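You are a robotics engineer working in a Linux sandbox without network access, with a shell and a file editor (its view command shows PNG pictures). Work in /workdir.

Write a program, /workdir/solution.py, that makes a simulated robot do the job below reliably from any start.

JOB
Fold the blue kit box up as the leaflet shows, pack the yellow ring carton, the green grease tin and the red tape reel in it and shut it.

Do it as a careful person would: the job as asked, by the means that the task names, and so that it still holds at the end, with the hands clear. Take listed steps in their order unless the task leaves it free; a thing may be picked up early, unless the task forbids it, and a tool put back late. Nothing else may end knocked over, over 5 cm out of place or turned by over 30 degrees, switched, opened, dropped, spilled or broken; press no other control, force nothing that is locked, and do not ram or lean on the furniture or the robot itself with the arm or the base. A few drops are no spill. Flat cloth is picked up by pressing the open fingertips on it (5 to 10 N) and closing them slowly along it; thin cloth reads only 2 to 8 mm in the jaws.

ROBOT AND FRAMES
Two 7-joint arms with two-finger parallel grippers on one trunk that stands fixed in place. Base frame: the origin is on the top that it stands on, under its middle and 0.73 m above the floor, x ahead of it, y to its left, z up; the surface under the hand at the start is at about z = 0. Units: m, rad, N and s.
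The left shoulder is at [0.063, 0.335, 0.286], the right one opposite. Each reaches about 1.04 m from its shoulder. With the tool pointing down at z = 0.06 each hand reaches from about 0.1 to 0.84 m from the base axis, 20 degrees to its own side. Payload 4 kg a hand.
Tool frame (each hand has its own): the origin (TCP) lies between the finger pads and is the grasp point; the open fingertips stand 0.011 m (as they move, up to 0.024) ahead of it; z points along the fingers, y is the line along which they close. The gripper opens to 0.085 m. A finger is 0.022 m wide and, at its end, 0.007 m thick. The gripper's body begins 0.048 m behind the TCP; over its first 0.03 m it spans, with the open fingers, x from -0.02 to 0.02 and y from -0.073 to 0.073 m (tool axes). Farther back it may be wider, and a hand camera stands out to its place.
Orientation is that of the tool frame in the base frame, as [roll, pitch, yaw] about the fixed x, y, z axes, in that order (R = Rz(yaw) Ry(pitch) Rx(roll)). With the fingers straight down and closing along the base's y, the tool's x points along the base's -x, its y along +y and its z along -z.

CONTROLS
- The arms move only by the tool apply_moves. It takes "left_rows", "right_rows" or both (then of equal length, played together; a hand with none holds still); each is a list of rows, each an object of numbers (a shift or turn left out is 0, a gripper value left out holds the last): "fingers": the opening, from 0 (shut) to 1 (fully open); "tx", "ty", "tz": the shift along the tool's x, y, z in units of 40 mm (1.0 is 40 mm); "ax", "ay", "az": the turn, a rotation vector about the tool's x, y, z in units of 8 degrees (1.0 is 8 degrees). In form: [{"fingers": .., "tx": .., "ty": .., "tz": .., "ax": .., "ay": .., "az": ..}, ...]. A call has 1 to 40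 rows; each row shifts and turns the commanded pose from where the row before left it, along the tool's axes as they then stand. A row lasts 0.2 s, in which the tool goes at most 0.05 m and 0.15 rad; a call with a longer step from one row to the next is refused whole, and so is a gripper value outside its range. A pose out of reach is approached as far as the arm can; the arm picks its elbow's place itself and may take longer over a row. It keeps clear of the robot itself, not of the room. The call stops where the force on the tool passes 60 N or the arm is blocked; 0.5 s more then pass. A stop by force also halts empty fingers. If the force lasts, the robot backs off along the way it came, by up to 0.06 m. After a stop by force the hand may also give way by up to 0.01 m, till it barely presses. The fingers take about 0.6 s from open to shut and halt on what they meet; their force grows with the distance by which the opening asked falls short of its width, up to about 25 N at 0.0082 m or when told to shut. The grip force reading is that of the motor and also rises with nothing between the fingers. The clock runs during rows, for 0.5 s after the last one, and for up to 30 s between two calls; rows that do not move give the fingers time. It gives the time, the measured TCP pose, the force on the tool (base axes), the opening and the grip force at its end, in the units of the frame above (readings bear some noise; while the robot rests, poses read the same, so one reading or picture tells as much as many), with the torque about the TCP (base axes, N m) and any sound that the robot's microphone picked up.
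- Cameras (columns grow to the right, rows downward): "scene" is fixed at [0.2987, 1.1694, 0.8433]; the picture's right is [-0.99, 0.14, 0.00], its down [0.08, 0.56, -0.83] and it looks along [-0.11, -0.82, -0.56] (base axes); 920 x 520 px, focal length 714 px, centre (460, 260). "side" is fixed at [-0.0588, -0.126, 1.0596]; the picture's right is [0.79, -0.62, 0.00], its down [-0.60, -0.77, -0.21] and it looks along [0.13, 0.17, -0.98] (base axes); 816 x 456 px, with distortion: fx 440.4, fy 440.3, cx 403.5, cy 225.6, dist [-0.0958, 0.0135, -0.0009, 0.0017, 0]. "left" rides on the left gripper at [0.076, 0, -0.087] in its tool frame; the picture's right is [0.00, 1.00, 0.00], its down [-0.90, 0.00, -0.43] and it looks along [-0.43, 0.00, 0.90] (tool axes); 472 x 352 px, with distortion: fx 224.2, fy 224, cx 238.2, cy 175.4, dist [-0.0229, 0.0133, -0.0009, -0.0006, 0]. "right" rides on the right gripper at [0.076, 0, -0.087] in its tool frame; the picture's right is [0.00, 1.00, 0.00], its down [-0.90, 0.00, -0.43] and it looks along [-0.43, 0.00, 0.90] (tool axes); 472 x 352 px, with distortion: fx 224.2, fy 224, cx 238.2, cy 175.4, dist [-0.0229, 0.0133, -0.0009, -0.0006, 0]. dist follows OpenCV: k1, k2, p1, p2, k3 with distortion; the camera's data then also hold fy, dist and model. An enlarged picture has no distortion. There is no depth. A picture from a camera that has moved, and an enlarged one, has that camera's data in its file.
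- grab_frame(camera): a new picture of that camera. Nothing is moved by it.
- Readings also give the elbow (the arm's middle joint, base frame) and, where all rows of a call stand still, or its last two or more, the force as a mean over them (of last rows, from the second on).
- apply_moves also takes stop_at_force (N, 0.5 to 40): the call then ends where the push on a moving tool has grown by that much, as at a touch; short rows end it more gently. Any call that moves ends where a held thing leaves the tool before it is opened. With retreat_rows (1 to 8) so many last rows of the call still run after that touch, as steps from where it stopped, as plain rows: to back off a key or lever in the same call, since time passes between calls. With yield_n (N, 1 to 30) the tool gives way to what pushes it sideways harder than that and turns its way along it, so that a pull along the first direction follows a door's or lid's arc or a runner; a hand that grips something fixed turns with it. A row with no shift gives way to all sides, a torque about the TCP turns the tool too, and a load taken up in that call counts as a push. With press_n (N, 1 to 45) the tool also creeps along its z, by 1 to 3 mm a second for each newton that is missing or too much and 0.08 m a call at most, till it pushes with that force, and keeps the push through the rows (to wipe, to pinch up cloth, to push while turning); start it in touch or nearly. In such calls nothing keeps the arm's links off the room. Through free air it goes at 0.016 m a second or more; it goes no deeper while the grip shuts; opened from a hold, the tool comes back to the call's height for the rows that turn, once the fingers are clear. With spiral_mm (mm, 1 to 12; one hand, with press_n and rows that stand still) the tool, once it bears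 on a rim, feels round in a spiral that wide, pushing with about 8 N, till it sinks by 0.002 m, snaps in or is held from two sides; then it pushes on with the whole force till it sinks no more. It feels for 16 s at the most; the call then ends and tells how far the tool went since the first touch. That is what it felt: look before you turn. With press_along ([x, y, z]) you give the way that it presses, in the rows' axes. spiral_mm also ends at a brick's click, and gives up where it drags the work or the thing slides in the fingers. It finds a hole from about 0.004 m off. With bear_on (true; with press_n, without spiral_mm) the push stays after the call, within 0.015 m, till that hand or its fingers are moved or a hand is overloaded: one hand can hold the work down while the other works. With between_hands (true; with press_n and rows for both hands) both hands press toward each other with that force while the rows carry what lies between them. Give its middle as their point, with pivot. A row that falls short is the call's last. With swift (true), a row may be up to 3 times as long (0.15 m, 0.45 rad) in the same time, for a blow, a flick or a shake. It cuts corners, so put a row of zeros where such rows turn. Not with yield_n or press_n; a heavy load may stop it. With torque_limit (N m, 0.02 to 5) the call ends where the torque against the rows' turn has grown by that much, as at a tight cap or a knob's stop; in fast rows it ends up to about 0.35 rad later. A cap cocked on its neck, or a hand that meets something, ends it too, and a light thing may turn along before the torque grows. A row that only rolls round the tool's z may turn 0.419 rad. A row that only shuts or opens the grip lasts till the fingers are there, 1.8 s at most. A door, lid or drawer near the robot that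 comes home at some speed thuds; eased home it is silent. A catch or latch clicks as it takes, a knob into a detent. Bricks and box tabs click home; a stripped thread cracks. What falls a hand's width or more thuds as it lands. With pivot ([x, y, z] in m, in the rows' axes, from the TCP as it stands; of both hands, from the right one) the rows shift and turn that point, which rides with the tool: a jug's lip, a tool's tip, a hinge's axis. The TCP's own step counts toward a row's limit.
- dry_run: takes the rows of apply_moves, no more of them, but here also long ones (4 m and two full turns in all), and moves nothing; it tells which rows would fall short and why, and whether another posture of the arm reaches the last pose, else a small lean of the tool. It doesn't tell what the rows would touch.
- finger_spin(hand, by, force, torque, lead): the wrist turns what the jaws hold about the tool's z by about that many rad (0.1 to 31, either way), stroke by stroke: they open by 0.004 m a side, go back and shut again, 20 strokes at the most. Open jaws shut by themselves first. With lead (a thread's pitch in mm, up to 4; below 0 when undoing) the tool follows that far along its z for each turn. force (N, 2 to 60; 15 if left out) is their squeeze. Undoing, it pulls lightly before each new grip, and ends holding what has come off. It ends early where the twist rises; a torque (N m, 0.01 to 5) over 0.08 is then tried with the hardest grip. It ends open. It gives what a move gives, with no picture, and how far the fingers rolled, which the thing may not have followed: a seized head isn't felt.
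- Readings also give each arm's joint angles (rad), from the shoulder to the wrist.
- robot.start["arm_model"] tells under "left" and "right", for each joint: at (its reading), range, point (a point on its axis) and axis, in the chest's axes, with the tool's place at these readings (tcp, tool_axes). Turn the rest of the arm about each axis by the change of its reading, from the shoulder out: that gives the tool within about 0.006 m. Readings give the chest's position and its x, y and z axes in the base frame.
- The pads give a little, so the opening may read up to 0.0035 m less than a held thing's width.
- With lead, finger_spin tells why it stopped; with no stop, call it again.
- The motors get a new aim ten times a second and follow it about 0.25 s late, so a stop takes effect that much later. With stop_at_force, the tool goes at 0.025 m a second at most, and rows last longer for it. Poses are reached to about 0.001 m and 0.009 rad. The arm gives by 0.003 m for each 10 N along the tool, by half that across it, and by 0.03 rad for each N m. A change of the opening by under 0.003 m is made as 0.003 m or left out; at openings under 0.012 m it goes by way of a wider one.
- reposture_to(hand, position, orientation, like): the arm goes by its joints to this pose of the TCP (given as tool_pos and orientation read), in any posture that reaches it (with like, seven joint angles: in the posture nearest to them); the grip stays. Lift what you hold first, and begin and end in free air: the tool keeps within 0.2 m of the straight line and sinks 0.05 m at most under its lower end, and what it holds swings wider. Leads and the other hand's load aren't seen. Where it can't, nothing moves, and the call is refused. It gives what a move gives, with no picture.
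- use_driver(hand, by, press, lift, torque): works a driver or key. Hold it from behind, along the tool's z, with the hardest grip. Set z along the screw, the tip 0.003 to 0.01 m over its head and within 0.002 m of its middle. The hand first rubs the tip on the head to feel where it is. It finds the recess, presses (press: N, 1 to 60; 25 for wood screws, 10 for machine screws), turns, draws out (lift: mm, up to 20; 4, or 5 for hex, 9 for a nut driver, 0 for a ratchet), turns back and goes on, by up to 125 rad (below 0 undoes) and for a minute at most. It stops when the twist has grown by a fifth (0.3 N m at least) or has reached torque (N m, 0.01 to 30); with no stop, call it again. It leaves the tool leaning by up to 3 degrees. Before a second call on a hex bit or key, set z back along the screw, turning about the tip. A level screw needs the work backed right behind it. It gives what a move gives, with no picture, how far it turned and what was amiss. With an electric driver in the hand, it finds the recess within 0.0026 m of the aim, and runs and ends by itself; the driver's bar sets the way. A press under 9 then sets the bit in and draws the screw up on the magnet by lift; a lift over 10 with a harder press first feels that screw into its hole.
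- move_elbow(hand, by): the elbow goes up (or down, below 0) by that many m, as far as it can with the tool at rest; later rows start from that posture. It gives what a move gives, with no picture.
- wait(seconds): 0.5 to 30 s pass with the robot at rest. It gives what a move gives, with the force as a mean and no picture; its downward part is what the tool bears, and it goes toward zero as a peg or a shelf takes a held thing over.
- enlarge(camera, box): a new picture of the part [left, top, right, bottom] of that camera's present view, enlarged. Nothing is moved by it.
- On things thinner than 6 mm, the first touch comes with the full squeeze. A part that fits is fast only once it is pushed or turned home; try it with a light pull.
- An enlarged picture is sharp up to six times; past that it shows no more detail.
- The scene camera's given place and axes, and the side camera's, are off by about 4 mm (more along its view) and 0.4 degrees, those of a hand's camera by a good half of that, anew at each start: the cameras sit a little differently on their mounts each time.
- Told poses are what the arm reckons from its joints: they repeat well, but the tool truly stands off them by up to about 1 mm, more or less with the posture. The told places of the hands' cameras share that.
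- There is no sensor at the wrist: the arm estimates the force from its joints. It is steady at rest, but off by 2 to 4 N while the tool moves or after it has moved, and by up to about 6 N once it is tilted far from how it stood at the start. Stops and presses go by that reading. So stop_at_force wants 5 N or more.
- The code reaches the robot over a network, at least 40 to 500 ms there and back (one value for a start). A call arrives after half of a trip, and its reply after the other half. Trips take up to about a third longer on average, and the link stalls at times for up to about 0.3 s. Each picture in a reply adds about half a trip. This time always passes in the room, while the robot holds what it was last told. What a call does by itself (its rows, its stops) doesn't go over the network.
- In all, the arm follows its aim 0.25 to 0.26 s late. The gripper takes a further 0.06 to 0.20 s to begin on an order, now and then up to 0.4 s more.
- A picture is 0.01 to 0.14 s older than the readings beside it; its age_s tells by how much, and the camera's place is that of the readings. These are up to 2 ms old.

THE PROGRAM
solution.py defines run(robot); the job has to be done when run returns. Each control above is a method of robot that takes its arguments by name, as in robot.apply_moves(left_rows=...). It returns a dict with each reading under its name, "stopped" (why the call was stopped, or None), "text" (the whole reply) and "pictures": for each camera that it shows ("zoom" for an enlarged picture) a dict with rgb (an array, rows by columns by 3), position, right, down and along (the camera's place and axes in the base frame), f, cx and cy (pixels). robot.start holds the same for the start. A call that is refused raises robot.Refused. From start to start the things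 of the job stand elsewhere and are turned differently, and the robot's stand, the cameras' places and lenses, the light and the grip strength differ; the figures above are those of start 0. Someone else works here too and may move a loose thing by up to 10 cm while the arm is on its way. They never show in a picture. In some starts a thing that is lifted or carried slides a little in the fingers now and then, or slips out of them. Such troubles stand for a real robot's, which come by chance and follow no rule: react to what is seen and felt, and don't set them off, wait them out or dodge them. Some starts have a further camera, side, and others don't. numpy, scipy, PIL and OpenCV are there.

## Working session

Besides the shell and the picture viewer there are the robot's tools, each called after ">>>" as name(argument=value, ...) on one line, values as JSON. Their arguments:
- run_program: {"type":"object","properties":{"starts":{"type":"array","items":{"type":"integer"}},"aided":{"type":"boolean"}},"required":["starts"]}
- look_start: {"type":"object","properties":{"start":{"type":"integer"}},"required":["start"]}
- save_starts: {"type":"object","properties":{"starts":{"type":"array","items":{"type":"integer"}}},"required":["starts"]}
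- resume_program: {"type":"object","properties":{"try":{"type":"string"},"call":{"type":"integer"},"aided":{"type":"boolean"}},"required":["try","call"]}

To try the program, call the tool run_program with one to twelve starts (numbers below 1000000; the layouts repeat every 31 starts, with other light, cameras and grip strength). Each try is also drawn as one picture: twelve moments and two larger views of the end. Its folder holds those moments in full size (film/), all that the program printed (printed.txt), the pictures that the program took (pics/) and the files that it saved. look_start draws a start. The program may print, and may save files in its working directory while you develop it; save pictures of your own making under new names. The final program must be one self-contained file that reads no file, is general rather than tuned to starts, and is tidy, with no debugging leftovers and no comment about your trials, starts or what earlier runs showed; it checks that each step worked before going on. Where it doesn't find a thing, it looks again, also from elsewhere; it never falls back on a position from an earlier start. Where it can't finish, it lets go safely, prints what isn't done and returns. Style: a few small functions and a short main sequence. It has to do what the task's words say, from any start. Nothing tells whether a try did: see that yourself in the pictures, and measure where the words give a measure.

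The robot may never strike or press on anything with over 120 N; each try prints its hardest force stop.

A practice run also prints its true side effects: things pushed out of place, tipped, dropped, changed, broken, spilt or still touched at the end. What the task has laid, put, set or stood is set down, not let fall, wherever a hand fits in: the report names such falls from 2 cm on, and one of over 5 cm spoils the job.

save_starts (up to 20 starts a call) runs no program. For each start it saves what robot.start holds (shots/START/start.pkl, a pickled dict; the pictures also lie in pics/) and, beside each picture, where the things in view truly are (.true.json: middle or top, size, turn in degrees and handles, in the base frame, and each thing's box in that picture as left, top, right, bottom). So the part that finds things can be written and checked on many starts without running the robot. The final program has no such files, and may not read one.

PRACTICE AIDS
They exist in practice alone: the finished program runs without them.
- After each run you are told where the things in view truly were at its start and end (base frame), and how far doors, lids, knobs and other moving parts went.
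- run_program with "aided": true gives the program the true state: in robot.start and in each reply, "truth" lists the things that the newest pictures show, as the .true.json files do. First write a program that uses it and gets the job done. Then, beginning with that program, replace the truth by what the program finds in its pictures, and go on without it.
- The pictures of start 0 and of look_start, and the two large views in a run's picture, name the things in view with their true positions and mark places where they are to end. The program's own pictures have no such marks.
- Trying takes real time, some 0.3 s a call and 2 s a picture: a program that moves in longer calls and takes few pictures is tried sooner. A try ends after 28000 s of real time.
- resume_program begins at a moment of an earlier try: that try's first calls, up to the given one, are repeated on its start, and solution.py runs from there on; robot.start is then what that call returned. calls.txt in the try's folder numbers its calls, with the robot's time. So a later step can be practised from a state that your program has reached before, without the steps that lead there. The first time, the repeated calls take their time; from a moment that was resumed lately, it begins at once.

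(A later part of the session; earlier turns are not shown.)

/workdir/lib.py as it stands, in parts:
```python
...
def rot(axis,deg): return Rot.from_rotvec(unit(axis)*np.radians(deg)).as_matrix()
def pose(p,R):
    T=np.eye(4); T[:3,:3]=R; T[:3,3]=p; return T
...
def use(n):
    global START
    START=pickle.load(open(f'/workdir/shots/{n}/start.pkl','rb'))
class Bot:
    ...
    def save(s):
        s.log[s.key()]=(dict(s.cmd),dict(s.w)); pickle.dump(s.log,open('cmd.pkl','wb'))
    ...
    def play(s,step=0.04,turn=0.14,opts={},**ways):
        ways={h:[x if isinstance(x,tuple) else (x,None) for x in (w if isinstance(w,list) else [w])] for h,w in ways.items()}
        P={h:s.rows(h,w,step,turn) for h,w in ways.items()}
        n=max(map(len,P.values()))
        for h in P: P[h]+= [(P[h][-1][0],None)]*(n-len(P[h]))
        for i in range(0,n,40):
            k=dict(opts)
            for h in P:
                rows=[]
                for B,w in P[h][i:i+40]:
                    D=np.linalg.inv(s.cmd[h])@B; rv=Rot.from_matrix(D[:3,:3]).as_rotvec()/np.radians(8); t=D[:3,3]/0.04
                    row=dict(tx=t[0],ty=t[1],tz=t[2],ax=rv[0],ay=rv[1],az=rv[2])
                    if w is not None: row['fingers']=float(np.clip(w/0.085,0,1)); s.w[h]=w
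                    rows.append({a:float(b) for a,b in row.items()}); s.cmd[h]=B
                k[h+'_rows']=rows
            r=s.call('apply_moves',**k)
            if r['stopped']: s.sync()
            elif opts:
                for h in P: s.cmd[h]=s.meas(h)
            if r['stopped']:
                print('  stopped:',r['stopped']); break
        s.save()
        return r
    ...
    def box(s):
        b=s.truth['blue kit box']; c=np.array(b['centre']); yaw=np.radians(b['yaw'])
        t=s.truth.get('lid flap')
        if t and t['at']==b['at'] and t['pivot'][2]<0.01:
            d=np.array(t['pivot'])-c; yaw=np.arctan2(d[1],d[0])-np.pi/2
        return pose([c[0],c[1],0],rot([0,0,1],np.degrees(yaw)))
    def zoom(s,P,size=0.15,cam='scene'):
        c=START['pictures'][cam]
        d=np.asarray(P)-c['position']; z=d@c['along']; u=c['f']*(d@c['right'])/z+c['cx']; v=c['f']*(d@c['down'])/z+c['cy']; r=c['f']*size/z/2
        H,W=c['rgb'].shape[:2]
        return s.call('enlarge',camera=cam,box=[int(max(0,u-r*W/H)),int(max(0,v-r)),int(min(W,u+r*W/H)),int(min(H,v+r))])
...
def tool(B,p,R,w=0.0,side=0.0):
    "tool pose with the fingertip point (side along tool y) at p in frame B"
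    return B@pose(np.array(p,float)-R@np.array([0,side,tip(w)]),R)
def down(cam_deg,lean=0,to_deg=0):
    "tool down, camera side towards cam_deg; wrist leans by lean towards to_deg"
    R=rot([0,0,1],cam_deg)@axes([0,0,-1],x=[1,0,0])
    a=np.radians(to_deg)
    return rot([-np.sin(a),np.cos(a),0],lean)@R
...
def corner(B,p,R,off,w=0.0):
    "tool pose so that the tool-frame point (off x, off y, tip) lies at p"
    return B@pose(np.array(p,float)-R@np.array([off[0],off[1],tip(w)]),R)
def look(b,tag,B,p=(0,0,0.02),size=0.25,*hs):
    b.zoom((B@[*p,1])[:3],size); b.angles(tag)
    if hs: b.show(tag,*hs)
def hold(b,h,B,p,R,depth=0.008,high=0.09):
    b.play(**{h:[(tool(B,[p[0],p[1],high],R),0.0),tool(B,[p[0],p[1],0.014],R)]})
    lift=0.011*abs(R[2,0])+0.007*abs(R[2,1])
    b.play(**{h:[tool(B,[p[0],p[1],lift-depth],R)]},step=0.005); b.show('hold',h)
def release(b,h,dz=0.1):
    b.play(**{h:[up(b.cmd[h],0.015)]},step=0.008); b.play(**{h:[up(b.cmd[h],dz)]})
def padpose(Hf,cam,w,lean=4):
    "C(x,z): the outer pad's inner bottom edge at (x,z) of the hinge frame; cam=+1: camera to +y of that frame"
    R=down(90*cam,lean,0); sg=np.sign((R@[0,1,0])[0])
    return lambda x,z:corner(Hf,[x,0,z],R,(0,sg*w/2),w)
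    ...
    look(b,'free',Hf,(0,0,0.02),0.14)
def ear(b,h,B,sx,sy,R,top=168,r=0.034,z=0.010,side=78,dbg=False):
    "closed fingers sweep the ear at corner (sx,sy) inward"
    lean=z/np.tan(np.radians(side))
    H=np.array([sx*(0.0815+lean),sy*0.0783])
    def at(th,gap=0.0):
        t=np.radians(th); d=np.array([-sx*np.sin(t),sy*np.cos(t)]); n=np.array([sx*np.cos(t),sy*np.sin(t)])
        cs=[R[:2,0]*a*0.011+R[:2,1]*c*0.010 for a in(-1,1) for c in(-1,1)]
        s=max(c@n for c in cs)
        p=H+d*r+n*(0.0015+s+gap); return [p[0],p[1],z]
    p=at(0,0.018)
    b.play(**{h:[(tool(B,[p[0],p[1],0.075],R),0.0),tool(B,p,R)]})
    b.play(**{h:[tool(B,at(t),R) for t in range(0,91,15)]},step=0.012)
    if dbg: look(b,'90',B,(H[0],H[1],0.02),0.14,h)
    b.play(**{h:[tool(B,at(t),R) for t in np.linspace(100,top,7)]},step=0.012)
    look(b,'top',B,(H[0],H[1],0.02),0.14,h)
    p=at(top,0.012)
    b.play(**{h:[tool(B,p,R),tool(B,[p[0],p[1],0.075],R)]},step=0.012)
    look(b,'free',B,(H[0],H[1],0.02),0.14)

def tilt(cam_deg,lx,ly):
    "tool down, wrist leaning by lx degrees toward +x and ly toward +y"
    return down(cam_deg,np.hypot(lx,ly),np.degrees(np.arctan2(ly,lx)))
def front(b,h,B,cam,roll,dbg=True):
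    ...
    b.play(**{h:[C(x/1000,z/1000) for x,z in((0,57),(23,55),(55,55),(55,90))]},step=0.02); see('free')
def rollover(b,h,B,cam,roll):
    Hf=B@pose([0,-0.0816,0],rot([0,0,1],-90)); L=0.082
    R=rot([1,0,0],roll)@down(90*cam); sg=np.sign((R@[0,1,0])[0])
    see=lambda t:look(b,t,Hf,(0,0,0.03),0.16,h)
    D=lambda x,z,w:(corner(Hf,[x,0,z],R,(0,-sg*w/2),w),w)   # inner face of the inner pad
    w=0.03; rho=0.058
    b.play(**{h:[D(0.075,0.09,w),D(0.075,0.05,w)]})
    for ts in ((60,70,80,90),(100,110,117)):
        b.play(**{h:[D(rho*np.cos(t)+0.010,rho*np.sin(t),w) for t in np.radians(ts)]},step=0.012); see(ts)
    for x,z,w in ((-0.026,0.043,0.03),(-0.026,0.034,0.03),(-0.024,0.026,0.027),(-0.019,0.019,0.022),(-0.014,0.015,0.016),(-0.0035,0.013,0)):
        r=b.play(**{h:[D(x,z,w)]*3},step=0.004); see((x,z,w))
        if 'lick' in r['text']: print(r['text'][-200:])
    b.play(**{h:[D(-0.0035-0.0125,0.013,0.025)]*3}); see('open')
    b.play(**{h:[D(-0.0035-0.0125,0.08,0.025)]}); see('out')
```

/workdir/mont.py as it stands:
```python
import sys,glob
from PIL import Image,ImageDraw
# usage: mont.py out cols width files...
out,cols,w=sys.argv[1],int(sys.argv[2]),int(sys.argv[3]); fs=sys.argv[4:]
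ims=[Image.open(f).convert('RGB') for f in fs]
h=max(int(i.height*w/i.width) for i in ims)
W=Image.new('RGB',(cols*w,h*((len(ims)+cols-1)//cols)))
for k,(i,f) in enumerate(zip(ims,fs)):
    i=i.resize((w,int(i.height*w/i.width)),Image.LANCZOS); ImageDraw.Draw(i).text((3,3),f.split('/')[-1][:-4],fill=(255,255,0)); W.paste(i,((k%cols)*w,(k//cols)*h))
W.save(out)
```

View /workdir/v/m.png

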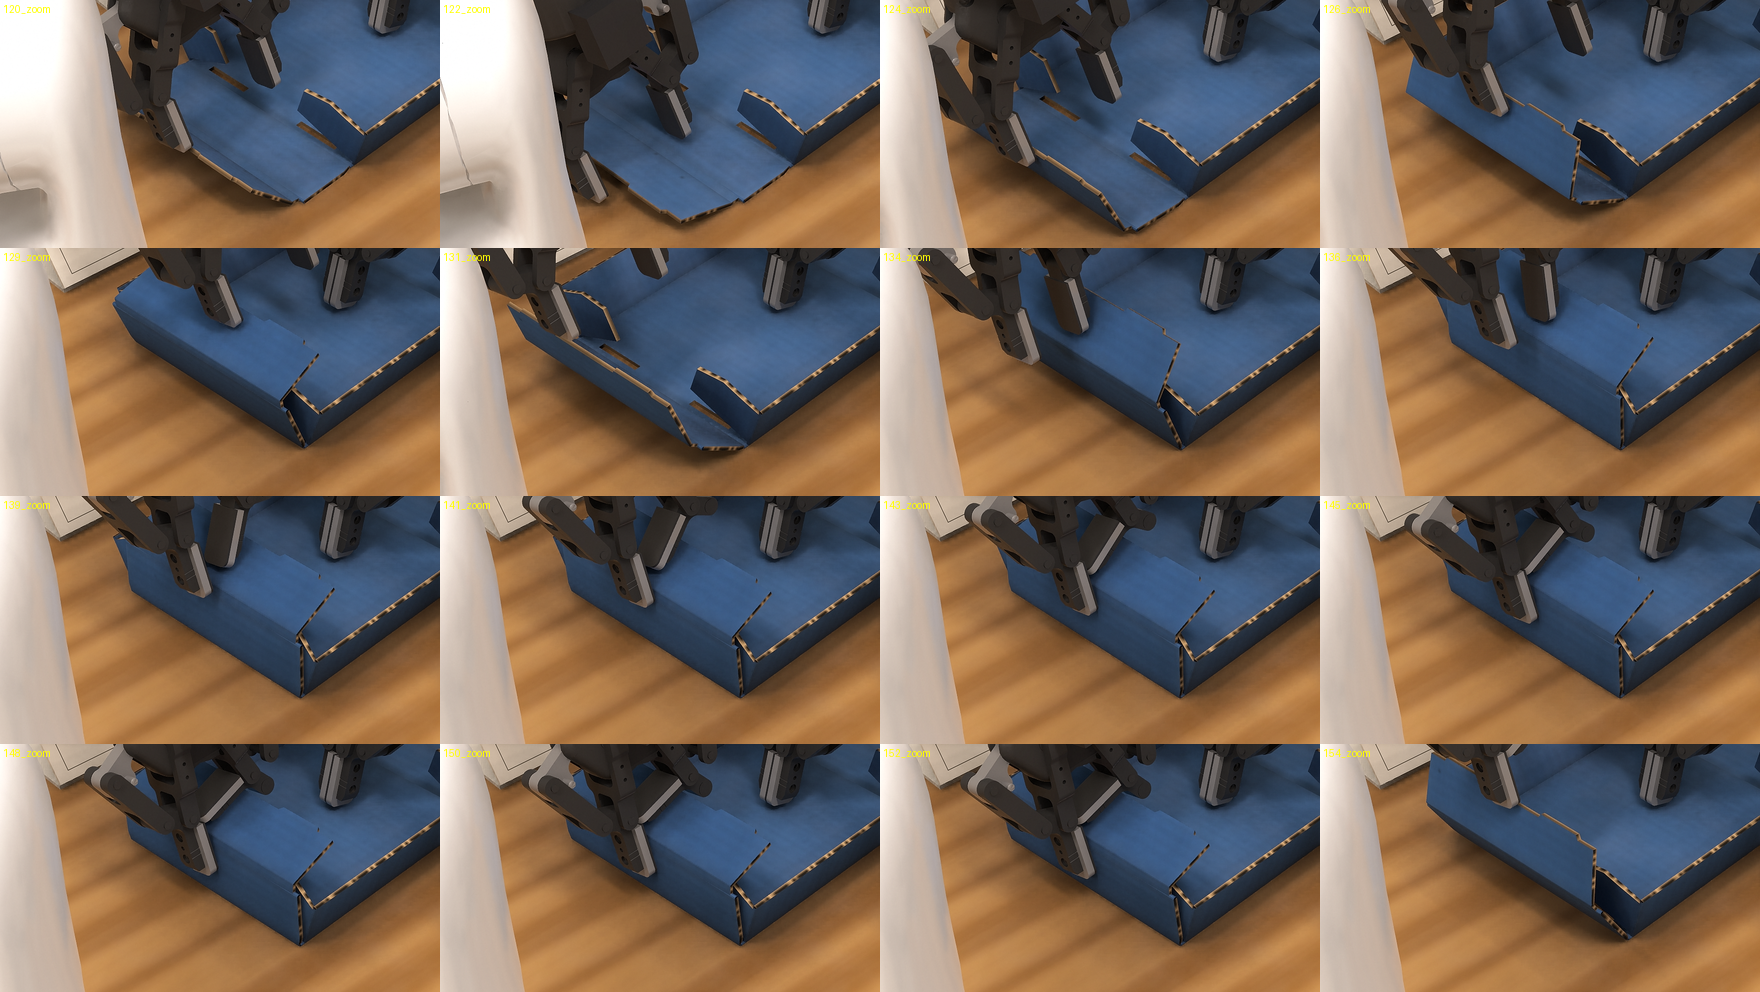

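```bash
cd /workdir; grep -n . runs/024_start8/calls.txt | sed -n 98,104p; python - <<'E'
s=open('lib.py').read()
s=s[:s.index('def rollover(')]
s+='''def rollover(b,h,B,cam,roll,tl=12):
    Hf=B@pose([0,-0.0816,0],rot([0,0,1],-90)); L=0.082
    R=rot([1,0,0],roll)@down(90*cam,tl,0); sg=np.sign((R@[0,1,0])[0])
    see=lambda t:look(b,t,Hf,(0,0,0.03),0.16,h)
    D=lambda x,z,w:(corner(Hf,[x/1000,0,z/1000],R,(0,-sg*w/2000),w/1000),w/1000)   # inner face of the inner pad
    b.play(**{h:[D(75,90,0),D(75,90,0),D(75,50,0)]})
    b.play(**{h:[D(30,53,0),D(7,60,0),D(-12,61,0),D(-21,57,0)]},step=0.01); see('closed')
    for x,z,w in ((-21,57,28),(-24,48,29),(-24,38,28),(-20,29,25),(-15,22,19),(-7.5,18,0)):
        r=b.play(**{h:[D(x,z,w)]*3 if w else [(D(x,z,8)[0],0.0)]*3},step=0.004); see((x,z,w))
        if 'lick' in r['text']: print(r['text'][-200:])
    b.play(**{h:[D(-18,18,28)]*3}); see('open')
    b.play(**{h:[D(-10,80,28)]}); see('out')
'''
open('lib.py','w').write(s)
E
cat > exp/e14.py <<'E'
def run(robot):
    use(8)
    b=Bot(robot); b.zoom([0.25,0.0,0],0.3); B=b.box(); h='left'
    rollover(b,h,b.box(),-1,12)
E
./mk exp/e14.py
```

```text
98:98 165.8 s enlarge
99:99 168.0 s apply_moves
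100:100 168.2 s enlarge
101:101 170.7 s apply_moves
102:102 171.0 s enlarge
103:103 172.5 s apply_moves
104:104 174.7 s apply_moves
```

>>> resume_program(try="024_start8", call=101, aided=true)

```text
start 8: the program ran to its end; ended at 193 s after 20 calls; force stops 3, the hardest at 80 N; side effects: kit box is still touched; picture: runs/025_start8/film.png
truly, at the start (base frame, m): blue kit box middle [0.214, 0.049, 0.002], turned -172.0 degrees; yellow ring carton middle [0.186, 0.325, 0.009], turned 36.0 degrees; blue kit box inside top [0.214, 0.047, 0.003], turned -172.0 degrees; green grease tin middle [0.176, -0.363, 0.009], turned 133.0 degrees; red tape reel middle [0.038, -0.222, 0.009], turned 64.0 degrees; leaflet middle [0.511, -0.101, 0.133], turned -90.0 degrees; blue kit box left lid wing middle [0.332, -0.137, 0.002], turned to 0.0 degrees (shut 90.0, open 0.0); blue kit box lid flap middle [0.253, -0.237, 0.002], turned to 0.0 degrees (shut 90.0, open 0.0); blue kit box lid middle [0.241, -0.147, 0.002], turned to 0.0 degrees (shut 90.0, open 0.0); blue kit box left front ear middle [0.3, 0.164, 0.002], turned to 0.0 degrees (shut 90.0, open 0.0); blue kit box left side middle [0.314, 0.063, 0.002], turned to 0.0 degrees (shut 90.0, open 0.0); blue kit box left back ear middle [0.327, -0.037, 0.002], turned to 0.0 degrees (shut 90.0, open 0.0); blue kit box front wall middle [0.2, 0.149, 0.002], turned to -0.0 degrees (shut 90.0, open 0.0); blue kit box wall top middle [0.197, 0.172, 0.002], turned to 0.0 degrees (shut 90.0, open 0.0); blue kit box inner wall middle [0.194, 0.194, 0.002], turned to 0.0 degrees (shut 90.0, open 0.0); blue kit box right lid wing middle [0.15, -0.162, 0.002], turned to 0.0 degrees (shut 90.0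, open 0.0)
truly, at the end (base frame, m): blue kit box middle [0.261, 0.007, 0.002], turned -176.0 degrees; yellow ring carton middle [0.186, 0.325, 0.009], turned 36.0 degrees; blue kit box inside top [0.261, 0.005, 0.003], turned -176.0 degrees; green grease tin middle [0.176, -0.363, 0.009], turned 133.0 degrees; red tape reel middle [0.038, -0.222, 0.009], turned 64.0 degrees; blue kit box inner wall middle [0.254, 0.102, 0.058], turned to 34.0 degrees (shut 90.0, open 0.0); blue kit box wall top middle [0.254, 0.11, 0.038], turned to 26.3 degrees (shut 90.0, open 0.0); blue kit box back wall middle [0.268, -0.094, 0.002], turned to 0.0 degrees (shut 90.0, open 0.0); blue kit box front wall middle [0.254, 0.099, 0.018], turned to 56.6 degrees (shut 90.0, open 0.0); blue kit box left back ear middle [0.332, -0.067, 0.027], turned to 89.1 degrees (shut 90.0, open 0.0); blue kit box right back ear middle [0.201, -0.077, 0.027], turned to 85.6 degrees (shut 90.0, open 0.0); blue kit box right side middle [0.174, 0.001, 0.02], turned to 72.3 degrees (shut 90.0, open 0.0); blue kit box left side middle [0.348, 0.013, 0.02], turned to 73.0 degrees (shut 90.0, open 0.0); blue kit box right front ear middle [0.191, 0.082, 0.027], turned to 86.6 degrees (shut 90.0, open 0.0); blue kit box left front ear middle [0.319, 0.09, 0.027], turned to 88.8 degrees (shut 90.0, open 0.0); blue kit box lid middle [0.275, -0.19, 0.002], turned to -0.0 degrees (shut 90.0, open 0.0)
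truly, parts that move: blue kit box left lid wing turns from 90 (shut) to 0 (open) degrees: 0 at the start, 0 to 0 on the way, 0 at the end; blue kit box lid flap turns from 90 (shut) to 0 (open) degrees: 0 at the start, 0 to 0 on the way, 0 at the end; blue kit box lid turns from 90 (shut) to 0 (open) degrees: 0 at the start, -0.2 to 0 on the way, -0 at the end; blue kit box left front ear turns from 90 (shut) to 0 (open) degrees: 0 at the start, 0 to 118.5 on the way, 88.8 at the end; blue kit box left side turns from 90 (shut) to 0 (open) degrees: 0 at the start, 0 to 73 on the way, 73 at the end; blue kit box left back ear turns from 90 (shut) to 0 (open) degrees: 0 at the start, 0 to 89.3 on the way, 89.1 at the end; blue kit box front wall turns from 90 (shut) to 0 (open) degrees: -0 at the start, -0.3 to 98 on the way, 56.6 at the end; blue kit box wall top turns from 90 (shut) to 0 (open) degrees: 0 at the start, 0 to 32.3 on the way, 26.3 at the end
} box [0.259, 0.016, 0.001] -175.0 0
[6] (-21, 57, 28) left t=178.2 err(mm) [ 0.4 -1.6  1.3] rot 0.004 F [-1.3 -1.2  3.5] w 0.0277 g 0.3
[8] (-24, 48, 29) {'inner wall': 62.5, 'wall top': 8.1, 'left side': 68.9, 'right side': 68.4, 'front wall': 97.1, 'right front ear': 109.7, 'left front ear': 109.1} box [0.259, 0.016, 0.001] -175.0 0
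[8] (-24, 48, 29) left t=180.4 err(mm) [ 0.6 -2.   6.2] rot 0.012 F [-2.8 -1.5 16.1] w 0.0283 g 2.3
[10] (-24, 38, 28) {'inner wall': 67.0, 'wall top': 10.2, 'left side': 70.6, 'right side': 70.5, 'right front ear': 114.0, 'left front ear': 113.7} box [0.259, 0.016, 0.001] -175.0 0
[10] (-24, 38, 28) left t=182.6 err(mm) [ 0.8 -3.3 12. ] rot 0.026 F [-6.1 -0.7 31.7] w 0.0305 g 5.6
[12] (-20, 29, 25) {'inner wall': 71.1, 'wall top': 11.7, 'left side': 72.3, 'right side': 72.3, 'right front ear': 115.9, 'left front ear': 115.6} box [0.259, 0.016, 0.001] -175.0 0
[12] (-20, 29, 25) left t=184.8 err(mm) [ 0.7 -4.9 18. ] rot 0.047 F [-7.4 -4.7 46.9] w 0.0288 g 10.6
  stopped: stopped in row 3 (left hand): the force on the tool passed its limit at 63 N (the readings are from after the stop); the commanded pose is now the measured one
[14] (-15, 22, 19) {'inner wall': 72.5, 'wall top': 10.4, 'front wall': 95.4, 'right front ear': 109.5, 'left front ear': 109.7} box [0.26, 0.014, 0.002] -176.0 0
[14] (-15, 22, 19) left t=186.6 err(mm) [0. 0. 0.] rot 0.000 F [-1.8 -1.8  8.3] w 0.0196 g 4.0
  stopped: stopped in row 8 (left hand): the force on the tool passed its limit at 65 N (the readings are from after the stop); the commanded pose is now the measured one
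[16] (-7.5, 18, 0) {'inner wall': 64.0, 'front wall': 97.2, 'right front ear': 118.2, 'left front ear': 118.5} box [0.26, 0.011, 0.002] -176.0 0
[16] (-7.5, 18, 0) left t=189.4 err(mm) [0. 0. 0.] rot 0.000 F [-3.3  0.9 14. ] w 0.0053 g 6.2
  stopped: stopped in row 2 (left hand): the force on the tool passed its limit at 80 N (the readings are from after the stop); the commanded pose is now the measured one
[18] open {'inner wall': 48.5, 'wall top': 32.3, 'front wall': 87.3, 'right front ear': 98.8, 'left front ear': 97.0} box [0.261, 0.008, 0.002] -176.0 0
[18] open left t=191.0 err(mm) [0. 0. 0.] rot 0.000 F [ 0.7 -2.8  7.8] w 0.0269 g 4.3
[20] out {'inner wall': 34.0, 'wall top': 26.3, 'front wall': 56.6, 'right front ear': 86.6, 'left front ear': 88.8} box [0.261, 0.007, 0.002] -176.0 0
[20] out left t=192.9 err(mm) [-1.4 -0.1 -2.7] rot 0.011 F [-1.2 -1.3 -0.1] w 0.0277 g 0.2
```

```bash
cd /workdir; cat runs/025_start8/printed.txt | cut -c1-250|head -8; python mont.py v/m.png 3 560 $(ls runs/025_start8/pics/*_zoom.png | tail -9)
```

```text
cmd restored (170.7, (0.2457, 0.1255, 0.1132), (0.2623, -0.0218, 0.0283)) (170.7, (0.2455, 0.1253, 0.1132), (0.2621, -0.0216, 0.0282))
[4] closed {'inner wall': 53.4, 'left back ear': 89.2, 'right back ear': 85.7, 'wall top': 6.5, 'left side': 67.8, 'right side': 66.4, 'front wall': 97.2, 'right front ear': 107.9, 'left front ear': 109.2} box [0.259, 0.016, 0.001] -175.0 0
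[4] closed left t=175.7 err(mm) [ 0.5 -0.5 -0.2] rot 0.005 F [-2.3  1.   1.6] w 0.0 g 20.2
[6] (-21, 57, 28) {'inner wall': 57.8, 'front wall': 94.1, 'right front ear': 103.1, 'left front ear': 102.4} box [0.259, 0.016, 0.001] -175.0 0
[6] (-21, 57, 28) left t=178.2 err(mm) [ 0.4 -1.6  1.3] rot 0.004 F [-1.3 -1.2  3.5] w 0.0277 g 0.3
[8] (-24, 48, 29) {'inner wall': 62.5, 'wall top': 8.1, 'left side': 68.9, 'right side': 68.4, 'front wall': 97.1, 'right front ear': 109.7, 'left front ear': 109.1} box [0.259, 0.016, 0.001] -175.0 0
[8] (-24, 48, 29) left t=180.4 err(mm) [ 0.6 -2.   6.2] rot 0.012 F [-2.8 -1.5 16.1] w 0.0283 g 2.3
[10] (-24, 38, 28) {'inner wall': 67.0, 'wall top': 10.2, 'left side': 70.6, 'right side': 70.5, 'right front ear': 114.0, 'left front ear': 113.7} box [0.259, 0.016, 0.001] -175.0 0
```

View /workdir/v/m.png

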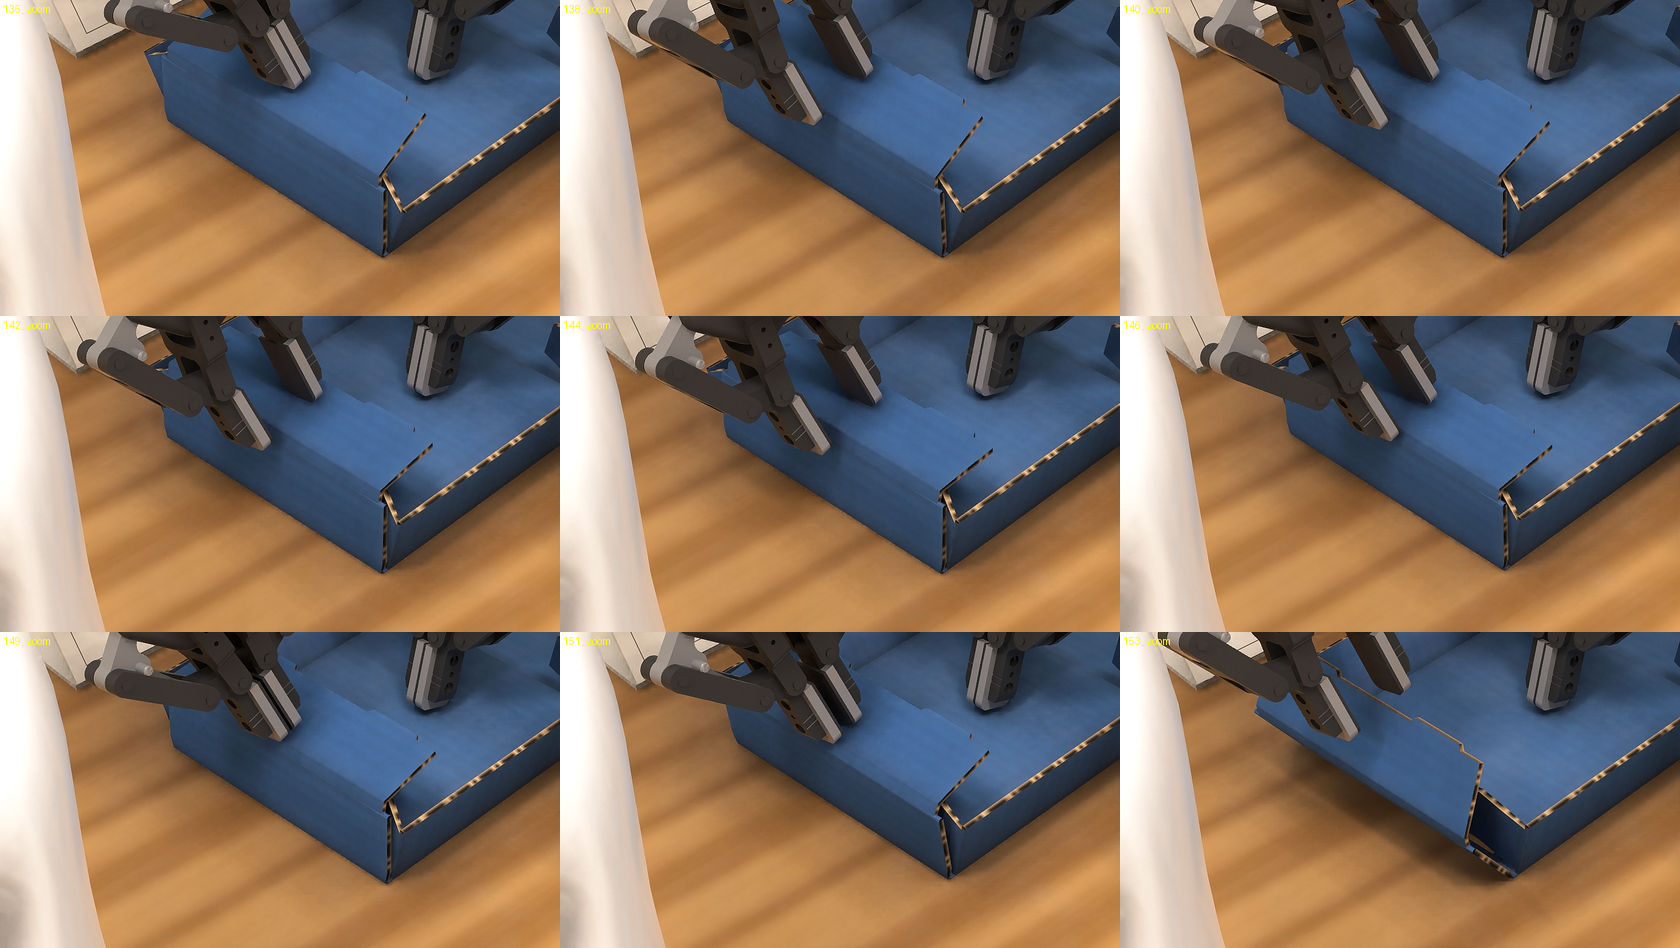

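```bash
cd /workdir; python - <<'E'
s=open('lib.py').read()
s=s.replace("print('  stopped:',r['stopped']); break","print('  stopped:',r['stopped'][:90])\n                if 'force' in r['stopped'] and not opts: s.save(); raise Exception('force stop')\n                break")
s=s.replace("side=78,dbg=False):","side=88,dbg=False,first=-45):").replace("p=at(0,0.018)","p=at(first,0.014)").replace("for t in range(0,91,15)]","for t in range(first,91,15)]")
s+='''
def over(b,h,B,sx,y,cam,top=170):
    Hf=B@pose([sx*0.0815,y,0],rot([0,0,1],90-90*sx)); C=padpose(Hf,cam,0.06,5); r=0.031
    def at(th):
        t=np.radians(th); n=0.0015-0.004
        return C(r*np.cos(t)+n*np.sin(t),0.0015+r*np.sin(t)-n*np.cos(t))
    b.play(**{h:[C(0.025,0.07),C(0.025,0.03)]})
    b.play(**{h:[at(a) for a in range(90,top+1,10)]},step=0.006); look(b,'over',Hf,(0,0,0.02),0.14,h)
    b.play(**{h:[at(a) for a in range(top-10,89,-10)]+[C(0.015,r),C(0.015,0.08)]},step=0.012); look(b,'free',Hf,(0,0,0.02),0.14)
'''
open('lib.py','w').write(s)
E
cat > exp/e12.py <<'E'
def run(robot):
    use(8)
    b=Bot(robot); b.zoom([0.25,0.0,0],0.3); B=b.box(); h='left'
    over(b,h,B,1,-0.025,-1); over(b,h,B,-1,-0.025,1)
    release(b,'right',0.01)
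    hold(b,'right',B,(0,0.075),down(90,25,90),0.004,0.03)
    ear(b,'left',B,1,-1,tilt(270,6,12),dbg=True)
    ear(b,'left',B,-1,-1,tilt(270,-6,0),dbg=True)
    release(b,'right',0.08)
    b.play(right=[tool(B,[0.02,0.15,0.09],down(90,10,180))])
    hold(b,'left',B,(0,-0.04),down(270,20,240),0.004)
    ear(b,'right',B,1,1,tilt(90,6,-8))
    ear(b,'right',B,-1,1,tilt(90,-6,0))
    release(b,'left',0.08)
    b.play(left=[tool(B,[0.0,-0.17,0.1],down(180,5,180))])
    look(b,'end',B,(0,0,0),0.3)
    hold(b,'right',b.box(),(0,0.03),down(90,20,90),0.010)
E
./mk exp/e12.py
```

```text
(no output)
```

>>> resume_program(try="018_start8", call=45, aided=true)

```text
start 8: the program ran to its end; ended at 174 s after 52 calls; force stops 0; side effects: kit box is still touched; picture: runs/026_start8/film.png
truly, at the start (base frame, m): blue kit box middle [0.214, 0.049, 0.002], turned -172.0 degrees; yellow ring carton middle [0.186, 0.325, 0.009], turned 36.0 degrees; blue kit box inside top [0.214, 0.047, 0.003], turned -172.0 degrees; green grease tin middle [0.176, -0.363, 0.009], turned 133.0 degrees; red tape reel middle [0.038, -0.222, 0.009], turned 64.0 degrees; leaflet middle [0.511, -0.101, 0.133], turned -90.0 degrees; blue kit box left lid wing middle [0.332, -0.137, 0.002], turned to 0.0 degrees (shut 90.0, open 0.0); blue kit box lid flap middle [0.253, -0.237, 0.002], turned to 0.0 degrees (shut 90.0, open 0.0); blue kit box lid middle [0.241, -0.147, 0.002], turned to 0.0 degrees (shut 90.0, open 0.0); blue kit box left front ear middle [0.3, 0.164, 0.002], turned to 0.0 degrees (shut 90.0, open 0.0); blue kit box left side middle [0.314, 0.063, 0.002], turned to 0.0 degrees (shut 90.0, open 0.0); blue kit box left back ear middle [0.327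, -0.037, 0.002], turned to 0.0 degrees (shut 90.0, open 0.0); blue kit box front wall middle [0.2, 0.149, 0.002], turned to -0.0 degrees (shut 90.0, open 0.0); blue kit box wall top middle [0.197, 0.172, 0.002], turned to 0.0 degrees (shut 90.0, open 0.0); blue kit box inner wall middle [0.194, 0.194, 0.002], turned to 0.0 degrees (shut 90.0, open 0.0); blue kit box right lid wing middle [0.15, -0.162, 0.002], turned to 0.0 degrees (shut 90.0, open 0.0)
truly, at the end (base frame, m): blue kit box middle [0.259, 0.018, 0.001], turned -176.0 degrees; yellow ring carton middle [0.186, 0.325, 0.009], turned 36.0 degrees; blue kit box inside top [0.259, 0.016, 0.003], turned -176.0 degrees; green grease tin middle [0.176, -0.363, 0.009], turned 133.0 degrees; red tape reel middle [0.038, -0.222, 0.009], turned 64.0 degrees; blue kit box back wall middle [0.265, -0.083, 0.001], turned to 0.2 degrees (shut 90.0, open 0.0); blue kit box left back ear middle [0.328, -0.056, 0.025], turned to 90.0 degrees (shut 90.0, open 0.0); blue kit box right back ear middle [0.2, -0.066, 0.025], turned to 87.0 degrees (shut 90.0, open 0.0); blue kit box left side middle [0.345, 0.023, 0.021], turned to 76.7 degrees (shut 90.0, open 0.0); blue kit box right side middle [0.173, 0.012, 0.021], turned to 76.8 degrees (shut 90.0, open 0.0); blue kit box inner wall middle [0.249, 0.164, 0.002], turned to 0.1 degrees (shut 90.0, open 0.0); blue kit box wall top middle [0.251, 0.142, 0.002], turned to 0.4 degrees (shut 90.0, open 0.0); blue kit box left front ear middle [0.316, 0.1, 0.026], turned to 89.0 degrees (shut 90.0, open 0.0); blue kit box right front ear middle [0.192, 0.093, 0.026], turned to 87.7 degrees (shut 90.0, open 0.0); blue kit box front wall middle [0.252, 0.119, 0.002], turned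 to 0.0 degrees (shut 90.0, open 0.0); blue kit box lid middle [0.272, -0.179, 0.002], turned to -0.1 degrees (shut 90.0, open 0.0)
truly, parts that move: blue kit box left lid wing turns from 90 (shut) to 0 (open) degrees: 0 at the start, 0 to 0 on the way, 0 at the end; blue kit box lid flap turns from 90 (shut) to 0 (open) degrees: 0 at the start, 0 to 0 on the way, 0 at the end; blue kit box lid turns from 90 (shut) to 0 (open) degrees: 0 at the start, -0.6 to 0 on the way, -0.1 at the end; blue kit box left front ear turns from 90 (shut) to 0 (open) degrees: 0 at the start, -43.5 to 169.9 on the way, 89 at the end; blue kit box left side turns from 90 (shut) to 0 (open) degrees: 0 at the start, 0 to 151.3 on the way, 76.7 at the end; blue kit box left back ear turns from 90 (shut) to 0 (open) degrees: 0 at the start, -43.5 to 171.2 on the way, 90 at the end; blue kit box front wall turns from 90 (shut) to 0 (open) degrees: -0 at the start, -0.4 to 0.2 on the way, 0 at the end; blue kit box wall top turns from 90 (shut) to 0 (open) degrees: 0 at the start, 0 to 0.5 on the way, 0.4 at the end
md restored (87.8, (0.1839, 0.0351, 0.1016), (0.2649, -0.0367, 0.0281)) (87.8, (0.1837, 0.035, 0.1018), (0.2648, -0.0364, 0.0281))
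[4] over {'right side': 159.4, 'right back ear': -72.5, 'left back ear': -4.7, 'left side': 74.7, 'right front ear': -72.5, 'left front ear': -4.8} box [0.261, 0.018, 0.001] -176.0 0
[4] over left t=93.5 err(mm) [-5.8 -0.7  7.1] rot 0.028 F [-15.3   0.5  22. ] w 0.0652 g 11.1
[6] free {'right side': 85.6, 'right back ear': -35.9, 'right front ear': -35.9} box [0.261, 0.018, 0.001] -176.0 0
[9] over {'left back ear': -43.5, 'left side': 151.3, 'left front ear': -43.5} box [0.261, 0.018, 0.001] -176.0 0
[9] over left t=104.2 err(mm) [8.1 0.5 7.5] rot 0.032 F [ 9.8  5.7 16.6] w 0.0655 g 10.8
[11] free {'left back ear': -32.0, 'left side': 84.5, 'left front ear': -31.9} box [0.261, 0.018, 0.001] -176.0 0
[15] hold right t=113.4 err(mm) [0.3 0.3 5.9] rot 0.007 F [-1.3 -0.8 16.7] w 0.0 g 14.8
[18] 90 {'right side': 91.6, 'right front ear': 101.2} box [0.259, 0.018, 0.002] -176.0 0
[18] 90 left t=118.9 err(mm) [0.3 0.5 0.4] rot 0.004 F [-0.8  1.8  0.5] w 0.0 g 18.5
[20] top {'right side': 80.1, 'right front ear': 167.0} box [0.259, 0.018, 0.002] -176.0 0
[20] top left t=121.6 err(mm) [ 0.3 -0.4 -0.5] rot 0.002 F [-0.2 -1.4 -2.8] w 0.0 g 18.8
[22] free {'right front ear': 87.8} box [0.259, 0.018, 0.002] -176.0 0
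[25] 90 {'left front ear': 89.2} box [0.259, 0.018, 0.002] -176.0 0
[25] 90 left t=129.8 err(mm) [-1.2 -0.2 -0.3] rot 0.005 F [-1.  -0.9  0. ] w 0.0 g 18.0
[27] top {'left side': 79.1, 'left front ear': 169.5} box [0.259, 0.018, 0.002] -176.0 0
[27] top left t=132.5 err(mm) [ 0.  -0.5  0.2] rot 0.003 F [-4.1 -1.2 -0.3] w 0.0 g 19.1
[29] free {'left front ear': 89.0} box [0.259, 0.018, 0.002] -176.0 0
[34] hold left t=142.9 err(mm) [-0.1 -0.6  5. ] rot 0.005 F [-0.4 -1.8 15.4] w 0.0 g 14.9
[38] top {'right back ear': 165.9} box [0.259, 0.018, 0.002] -176.0 0
[38] top right t=150.6 err(mm) [ 0.  -0.4  0.1] rot 0.002 F [ 0.1  1.  -0.2] w 0.0 g 20.2
[40] free {'right side': 76.8, 'right back ear': 87.0} box [0.259, 0.018, 0.002] -176.0 0
[44] top {'left back ear': 171.2, 'left side': 78.0} box [0.259, 0.018, 0.002] -176.0 0
[44] top right t=161.1 err(mm) [0.1 0.3 0.5] rot 0.004 F [-1.5  0.3 -1.1] w 0.0 g 20.4
[46] free {'left back ear': 90.0, 'left side': 76.7} box [0.259, 0.018, 0.002] -176.0 0
[50] end {} box [0.259, 0.018, 0.002] -176.0 0
[52] hold right t=174.0 err(mm) [ 0.3 -0.  11.6] rot 0.006 F [-3.1 -4.1 29.2] w 0.0 g 14.8
```

```bash
cd /workdir; cat runs/026_start8/printed.txt | cut -c1-200|head -12; tail -1 runs/026_start8/calls.txt
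```

```text
cmd restored (87.8, (0.1839, 0.0351, 0.1016), (0.2649, -0.0367, 0.0281)) (87.8, (0.1837, 0.035, 0.1018), (0.2648, -0.0364, 0.0281))
[4] over {'right side': 159.4, 'right back ear': -72.5, 'left back ear': -4.7, 'left side': 74.7, 'right front ear': -72.5, 'left front ear': -4.8} box [0.261, 0.018, 0.001] -176.0 0
[4] over left t=93.5 err(mm) [-5.8 -0.7  7.1] rot 0.028 F [-15.3   0.5  22. ] w 0.0652 g 11.1
[6] free {'right side': 85.6, 'right back ear': -35.9, 'right front ear': -35.9} box [0.261, 0.018, 0.001] -176.0 0
[9] over {'left back ear': -43.5, 'left side': 151.3, 'left front ear': -43.5} box [0.261, 0.018, 0.001] -176.0 0
[9] over left t=104.2 err(mm) [8.1 0.5 7.5] rot 0.032 F [ 9.8  5.7 16.6] w 0.0655 g 10.8
[11] free {'left back ear': -32.0, 'left side': 84.5, 'left front ear': -31.9} box [0.261, 0.018, 0.001] -176.0 0
[15] hold right t=113.4 err(mm) [0.3 0.3 5.9] rot 0.007 F [-1.3 -0.8 16.7] w 0.0 g 14.8
[18] 90 {'right side': 91.6, 'right front ear': 101.2} box [0.259, 0.018, 0.002] -176.0 0
[18] 90 left t=118.9 err(mm) [0.3 0.5 0.4] rot 0.004 F [-0.8  1.8  0.5] w 0.0 g 18.5
[20] top {'right side': 80.1, 'right front ear': 167.0} box [0.259, 0.018, 0.002] -176.0 0
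[20] top left t=121.6 err(mm) [ 0.3 -0.4 -0.5] rot 0.002 F [-0.2 -1.4 -2.8] w 0.0 g 18.8
97 174.0 s apply_moves
```

```bash
cd /workdir; cat >> lib.py <<'E'
def nudge(b,h,B,sx,y,R):
    P=lambda x,z:tool(B,[sx*x,y,z],R)
    b.play(**{h:[(P(0.11,0.07),0.0),P(0.11,0.028)]})
    b.play(**{h:[P(0.0885,0.028),P(0.0885,0.028)]},step=0.008); look(b,'nudge',B,(sx*0.08,y,0.02),0.14,h)
    b.play(**{h:[P(0.105,0.028),P(0.105,0.07)]},step=0.015); look(b,'free',B,(sx*0.08,y,0.02),0.14)
E
cat > exp/e13.py <<'E'
def run(robot):
    use(8)
    b=Bot(robot); b.zoom([0.25,0.0,0],0.3); B=b.box(); h='left'
    nudge(b,h,B,1,-0.06,tilt(270,4,0)); nudge(b,h,B,-1,-0.06,tilt(270,-4,0))
    b.play(left=[tool(B,[0.0,-0.17,0.1],down(180,5,180))])
    front(b,h,B,-1,12)
    rollover(b,h,b.box(),-1,12)
E
./mk exp/e13.py
```

```text
(no output)
```

>>> resume_program(try="026_start8", call=97, aided=true)

```text
start 8: the program ran to its end; ended at 234 s after 45 calls; force stops 0; side effects: kit box is still touched; picture: runs/027_start8/film.png
truly, at the start (base frame, m): blue kit box middle [0.214, 0.049, 0.002], turned -172.0 degrees; yellow ring carton middle [0.186, 0.325, 0.009], turned 36.0 degrees; blue kit box inside top [0.214, 0.047, 0.003], turned -172.0 degrees; green grease tin middle [0.176, -0.363, 0.009], turned 133.0 degrees; red tape reel middle [0.038, -0.222, 0.009], turned 64.0 degrees; leaflet middle [0.511, -0.101, 0.133], turned -90.0 degrees; blue kit box left lid wing middle [0.332, -0.137, 0.002], turned to 0.0 degrees (shut 90.0, open 0.0); blue kit box lid flap middle [0.253, -0.237, 0.002], turned to 0.0 degrees (shut 90.0, open 0.0); blue kit box lid middle [0.241, -0.147, 0.002], turned to 0.0 degrees (shut 90.0, open 0.0); blue kit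 box left front ear middle [0.3, 0.164, 0.002], turned to 0.0 degrees (shut 90.0, open 0.0); blue kit box left side middle [0.314, 0.063, 0.002], turned to 0.0 degrees (shut 90.0, open 0.0); blue kit box left back ear middle [0.327, -0.037, 0.002], turned to 0.0 degrees (shut 90.0, open 0.0); blue kit box front wall middle [0.2, 0.149, 0.002], turned to -0.0 degrees (shut 90.0, open 0.0); blue kit box wall top middle [0.197, 0.172, 0.002], turned to 0.0 degrees (shut 90.0, open 0.0); blue kit box inner wall middle [0.194, 0.194, 0.002], turned to 0.0 degrees (shut 90.0, open 0.0); blue kit box right lid wing middle [0.15, -0.162, 0.002], turned to 0.0 degrees (shut 90.0, open 0.0)
truly, at the end (base frame, m): blue kit box middle [0.26, 0.017, 0.001], turned -176.0 degrees; yellow ring carton middle [0.186, 0.325, 0.009], turned 36.0 degrees; blue kit box inside top [0.26, 0.015, 0.003], turned -176.0 degrees; green grease tin middle [0.176, -0.363, 0.009], turned 133.0 degrees; red tape reel middle [0.038, -0.222, 0.009], turned 64.0 degrees; blue kit box inner wall middle [0.252, 0.112, 0.052], turned to 74.4 degrees (shut 90.0, open 0.0); blue kit box wall top middle [0.251, 0.124, 0.035], turned to 10.1 degrees (shut 90.0, open 0.0); blue kit box back wall middle [0.267, -0.084, 0.002], turned to 0.4 degrees (shut 90.0, open 0.0); blue kit box left back ear middle [0.326, -0.056, 0.023], turned to 89.9 degrees (shut 90.0, open 0.0); blue kit box right back ear middle [0.205, -0.067, 0.022], turned to 86.9 degrees (shut 90.0, open 0.0); blue kit box front wall middle [0.252, 0.111, 0.017], turned to 52.0 degrees (shut 90.0, open 0.0); blue kit box left side middle [0.343, 0.023, 0.021], turned to 84.9 degrees (shut 90.0, open 0.0); blue kit box right side middle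 [0.177, 0.011, 0.021], turned to 86.1 degrees (shut 90.0, open 0.0); blue kit box left front ear middle [0.312, 0.1, 0.023], turned to 87.8 degrees (shut 90.0, open 0.0); blue kit box right front ear middle [0.195, 0.091, 0.023], turned to 87.8 degrees (shut 90.0, open 0.0); blue kit box lid middle [0.275, -0.18, 0.002], turned to -0.4 degrees (shut 90.0, open 0.0)
truly, parts that move: blue kit box left lid wing turns from 90 (shut) to 0 (open) degrees: 0 at the start, 0 to 0 on the way, 0 at the end; blue kit box lid flap turns from 90 (shut) to 0 (open) degrees: 0 at the start, 0 to 0 on the way, 0 at the end; blue kit box lid turns from 90 (shut) to 0 (open) degrees: 0 at the start, -0.6 to 0 on the way, -0.4 at the end; blue kit box left front ear turns from 90 (shut) to 0 (open) degrees: 0 at the start, -43.5 to 169.9 on the way, 87.8 at the end; blue kit box left side turns from 90 (shut) to 0 (open) degrees: 0 at the start, 0 to 151.3 on the way, 84.9 at the end; blue kit box left back ear turns from 90 (shut) to 0 (open) degrees: 0 at the start, -43.5 to 171.2 on the way, 89.9 at the end; blue kit box front wall turns from 90 (shut) to 0 (open) degrees: -0 at the start, -0.4 to 90.7 on the way, 52 at the end; blue kit box wall top turns from 90 (shut) to 0 (open) degrees: 0 at the start, 0 to 23.8 on the way, 10.1 at the end
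59, 0.015, 0.001] -176.0 0
[20] a left t=204.8 err(mm) [-0.3  1.6  1.1] rot 0.011 F [-0.5  3.1  2.9] w 0.0608 g 2.9
[22] b {'inner wall': 63.1, 'front wall': 34.3} box [0.259, 0.015, 0.001] -176.0 0
[22] b left t=207.3 err(mm) [0.1 1.1 0.7] rot 0.011 F [0.9 2.7 1.8] w 0.0608 g 2.8
[24] c {'inner wall': 72.6, 'front wall': 75.3} box [0.259, 0.016, 0.001] -176.0 0
[24] c left t=209.7 err(mm) [0.2 3.6 2.9] rot 0.010 F [-0.2 10.5  7.7] w 0.0591 g 0.1
[26] free {'inner wall': 37.4, 'wall top': 1.4, 'front wall': 36.5} box [0.259, 0.016, 0.001] -176.0 0
[26] free left t=212.5 err(mm) [ 0.4 -0.9  1.2] rot 0.004 F [-0.5 -0.8  1.5] w 0.0596 g 0.2
[29] closed {'inner wall': 60.0, 'wall top': 8.7, 'left front ear': 90.3, 'right front ear': 90.1, 'front wall': 90.7} box [0.259, 0.016, 0.001] -176.0 0
[29] closed left t=217.6 err(mm) [ 0.3 -0.3  1. ] rot 0.006 F [-1.5  3.2  0.2] w 0.0 g 17.5
[31] (-21, 57, 28) {'inner wall': 65.8, 'left front ear': 89.0, 'front wall': 86.5} box [0.259, 0.016, 0.001] -176.0 0
[31] (-21, 57, 28) left t=220.0 err(mm) [ 0.3 -1.5  2.2] rot 0.004 F [-1.  -2.4  3. ] w 0.0283 g 0.7
[33] (-24, 48, 29) {'inner wall': 82.1, 'wall top': 10.9} box [0.26, 0.016, 0.001] -176.0 0
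[33] (-24, 48, 29) left t=222.2 err(mm) [ 0.5 -1.   2. ] rot 0.005 F [-0.6 -2.4  3.2] w 0.0283 g 0.5
[35] (-24, 38, 28) {'inner wall': 100.4, 'front wall': 89.5} box [0.26, 0.016, 0.001] -176.0 0
[35] (-24, 38, 28) left t=224.5 err(mm) [ 0.3 -1.3  2. ] rot 0.005 F [-0.5 -1.9  4.2] w 0.0283 g 1.2
[37] (-20, 29, 25) {'inner wall': 120.4} box [0.26, 0.016, 0.001] -176.0 0
[37] (-20, 29, 25) left t=226.6 err(mm) [ 0.3 -1.5  2.2] rot 0.004 F [-1.1 -1.9  4.5] w 0.026 g 0.6
[39] (-15, 22, 19) {'inner wall': 129.9, 'wall top': 15.3} box [0.26, 0.016, 0.001] -176.0 0
[39] (-15, 22, 19) left t=228.7 err(mm) [ 0.5 -2.8  3.8] rot 0.008 F [-1.1 -4.9  7.1] w 0.0199 g 2.6
[41] (-7.5, 18, 0) {'left side': 86.0, 'wall top': 23.8} box [0.26, 0.016, 0.001] -176.0 0
[41] (-7.5, 18, 0) left t=230.5 err(mm) [ 0.5 -4.1  5.7] rot 0.008 F [-2.1 -7.9 12.4] w 0.0179 g 24.3
[43] open {'inner wall': 128.4, 'wall top': 21.8} box [0.26, 0.016, 0.001] -176.0 0
[43] open left t=232.3 err(mm) [ 0.4 -1.   1.9] rot 0.006 F [-0.8 -1.8  2. ] w 0.0288 g 1.8
[45] out {'left side': 84.9, 'inner wall': 74.4, 'wall top': 10.1, 'left front ear': 87.8, 'right front ear': 87.8, 'front wall': 52.0} box [0.26, 0.017, 0.001] -176.0 0
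[45] out left t=233.9 err(mm) [ 0.5 -0.7  0.8] rot 0.006 F [ 0.4 -2.1 -1.7] w 0.0283 g 0.1
```

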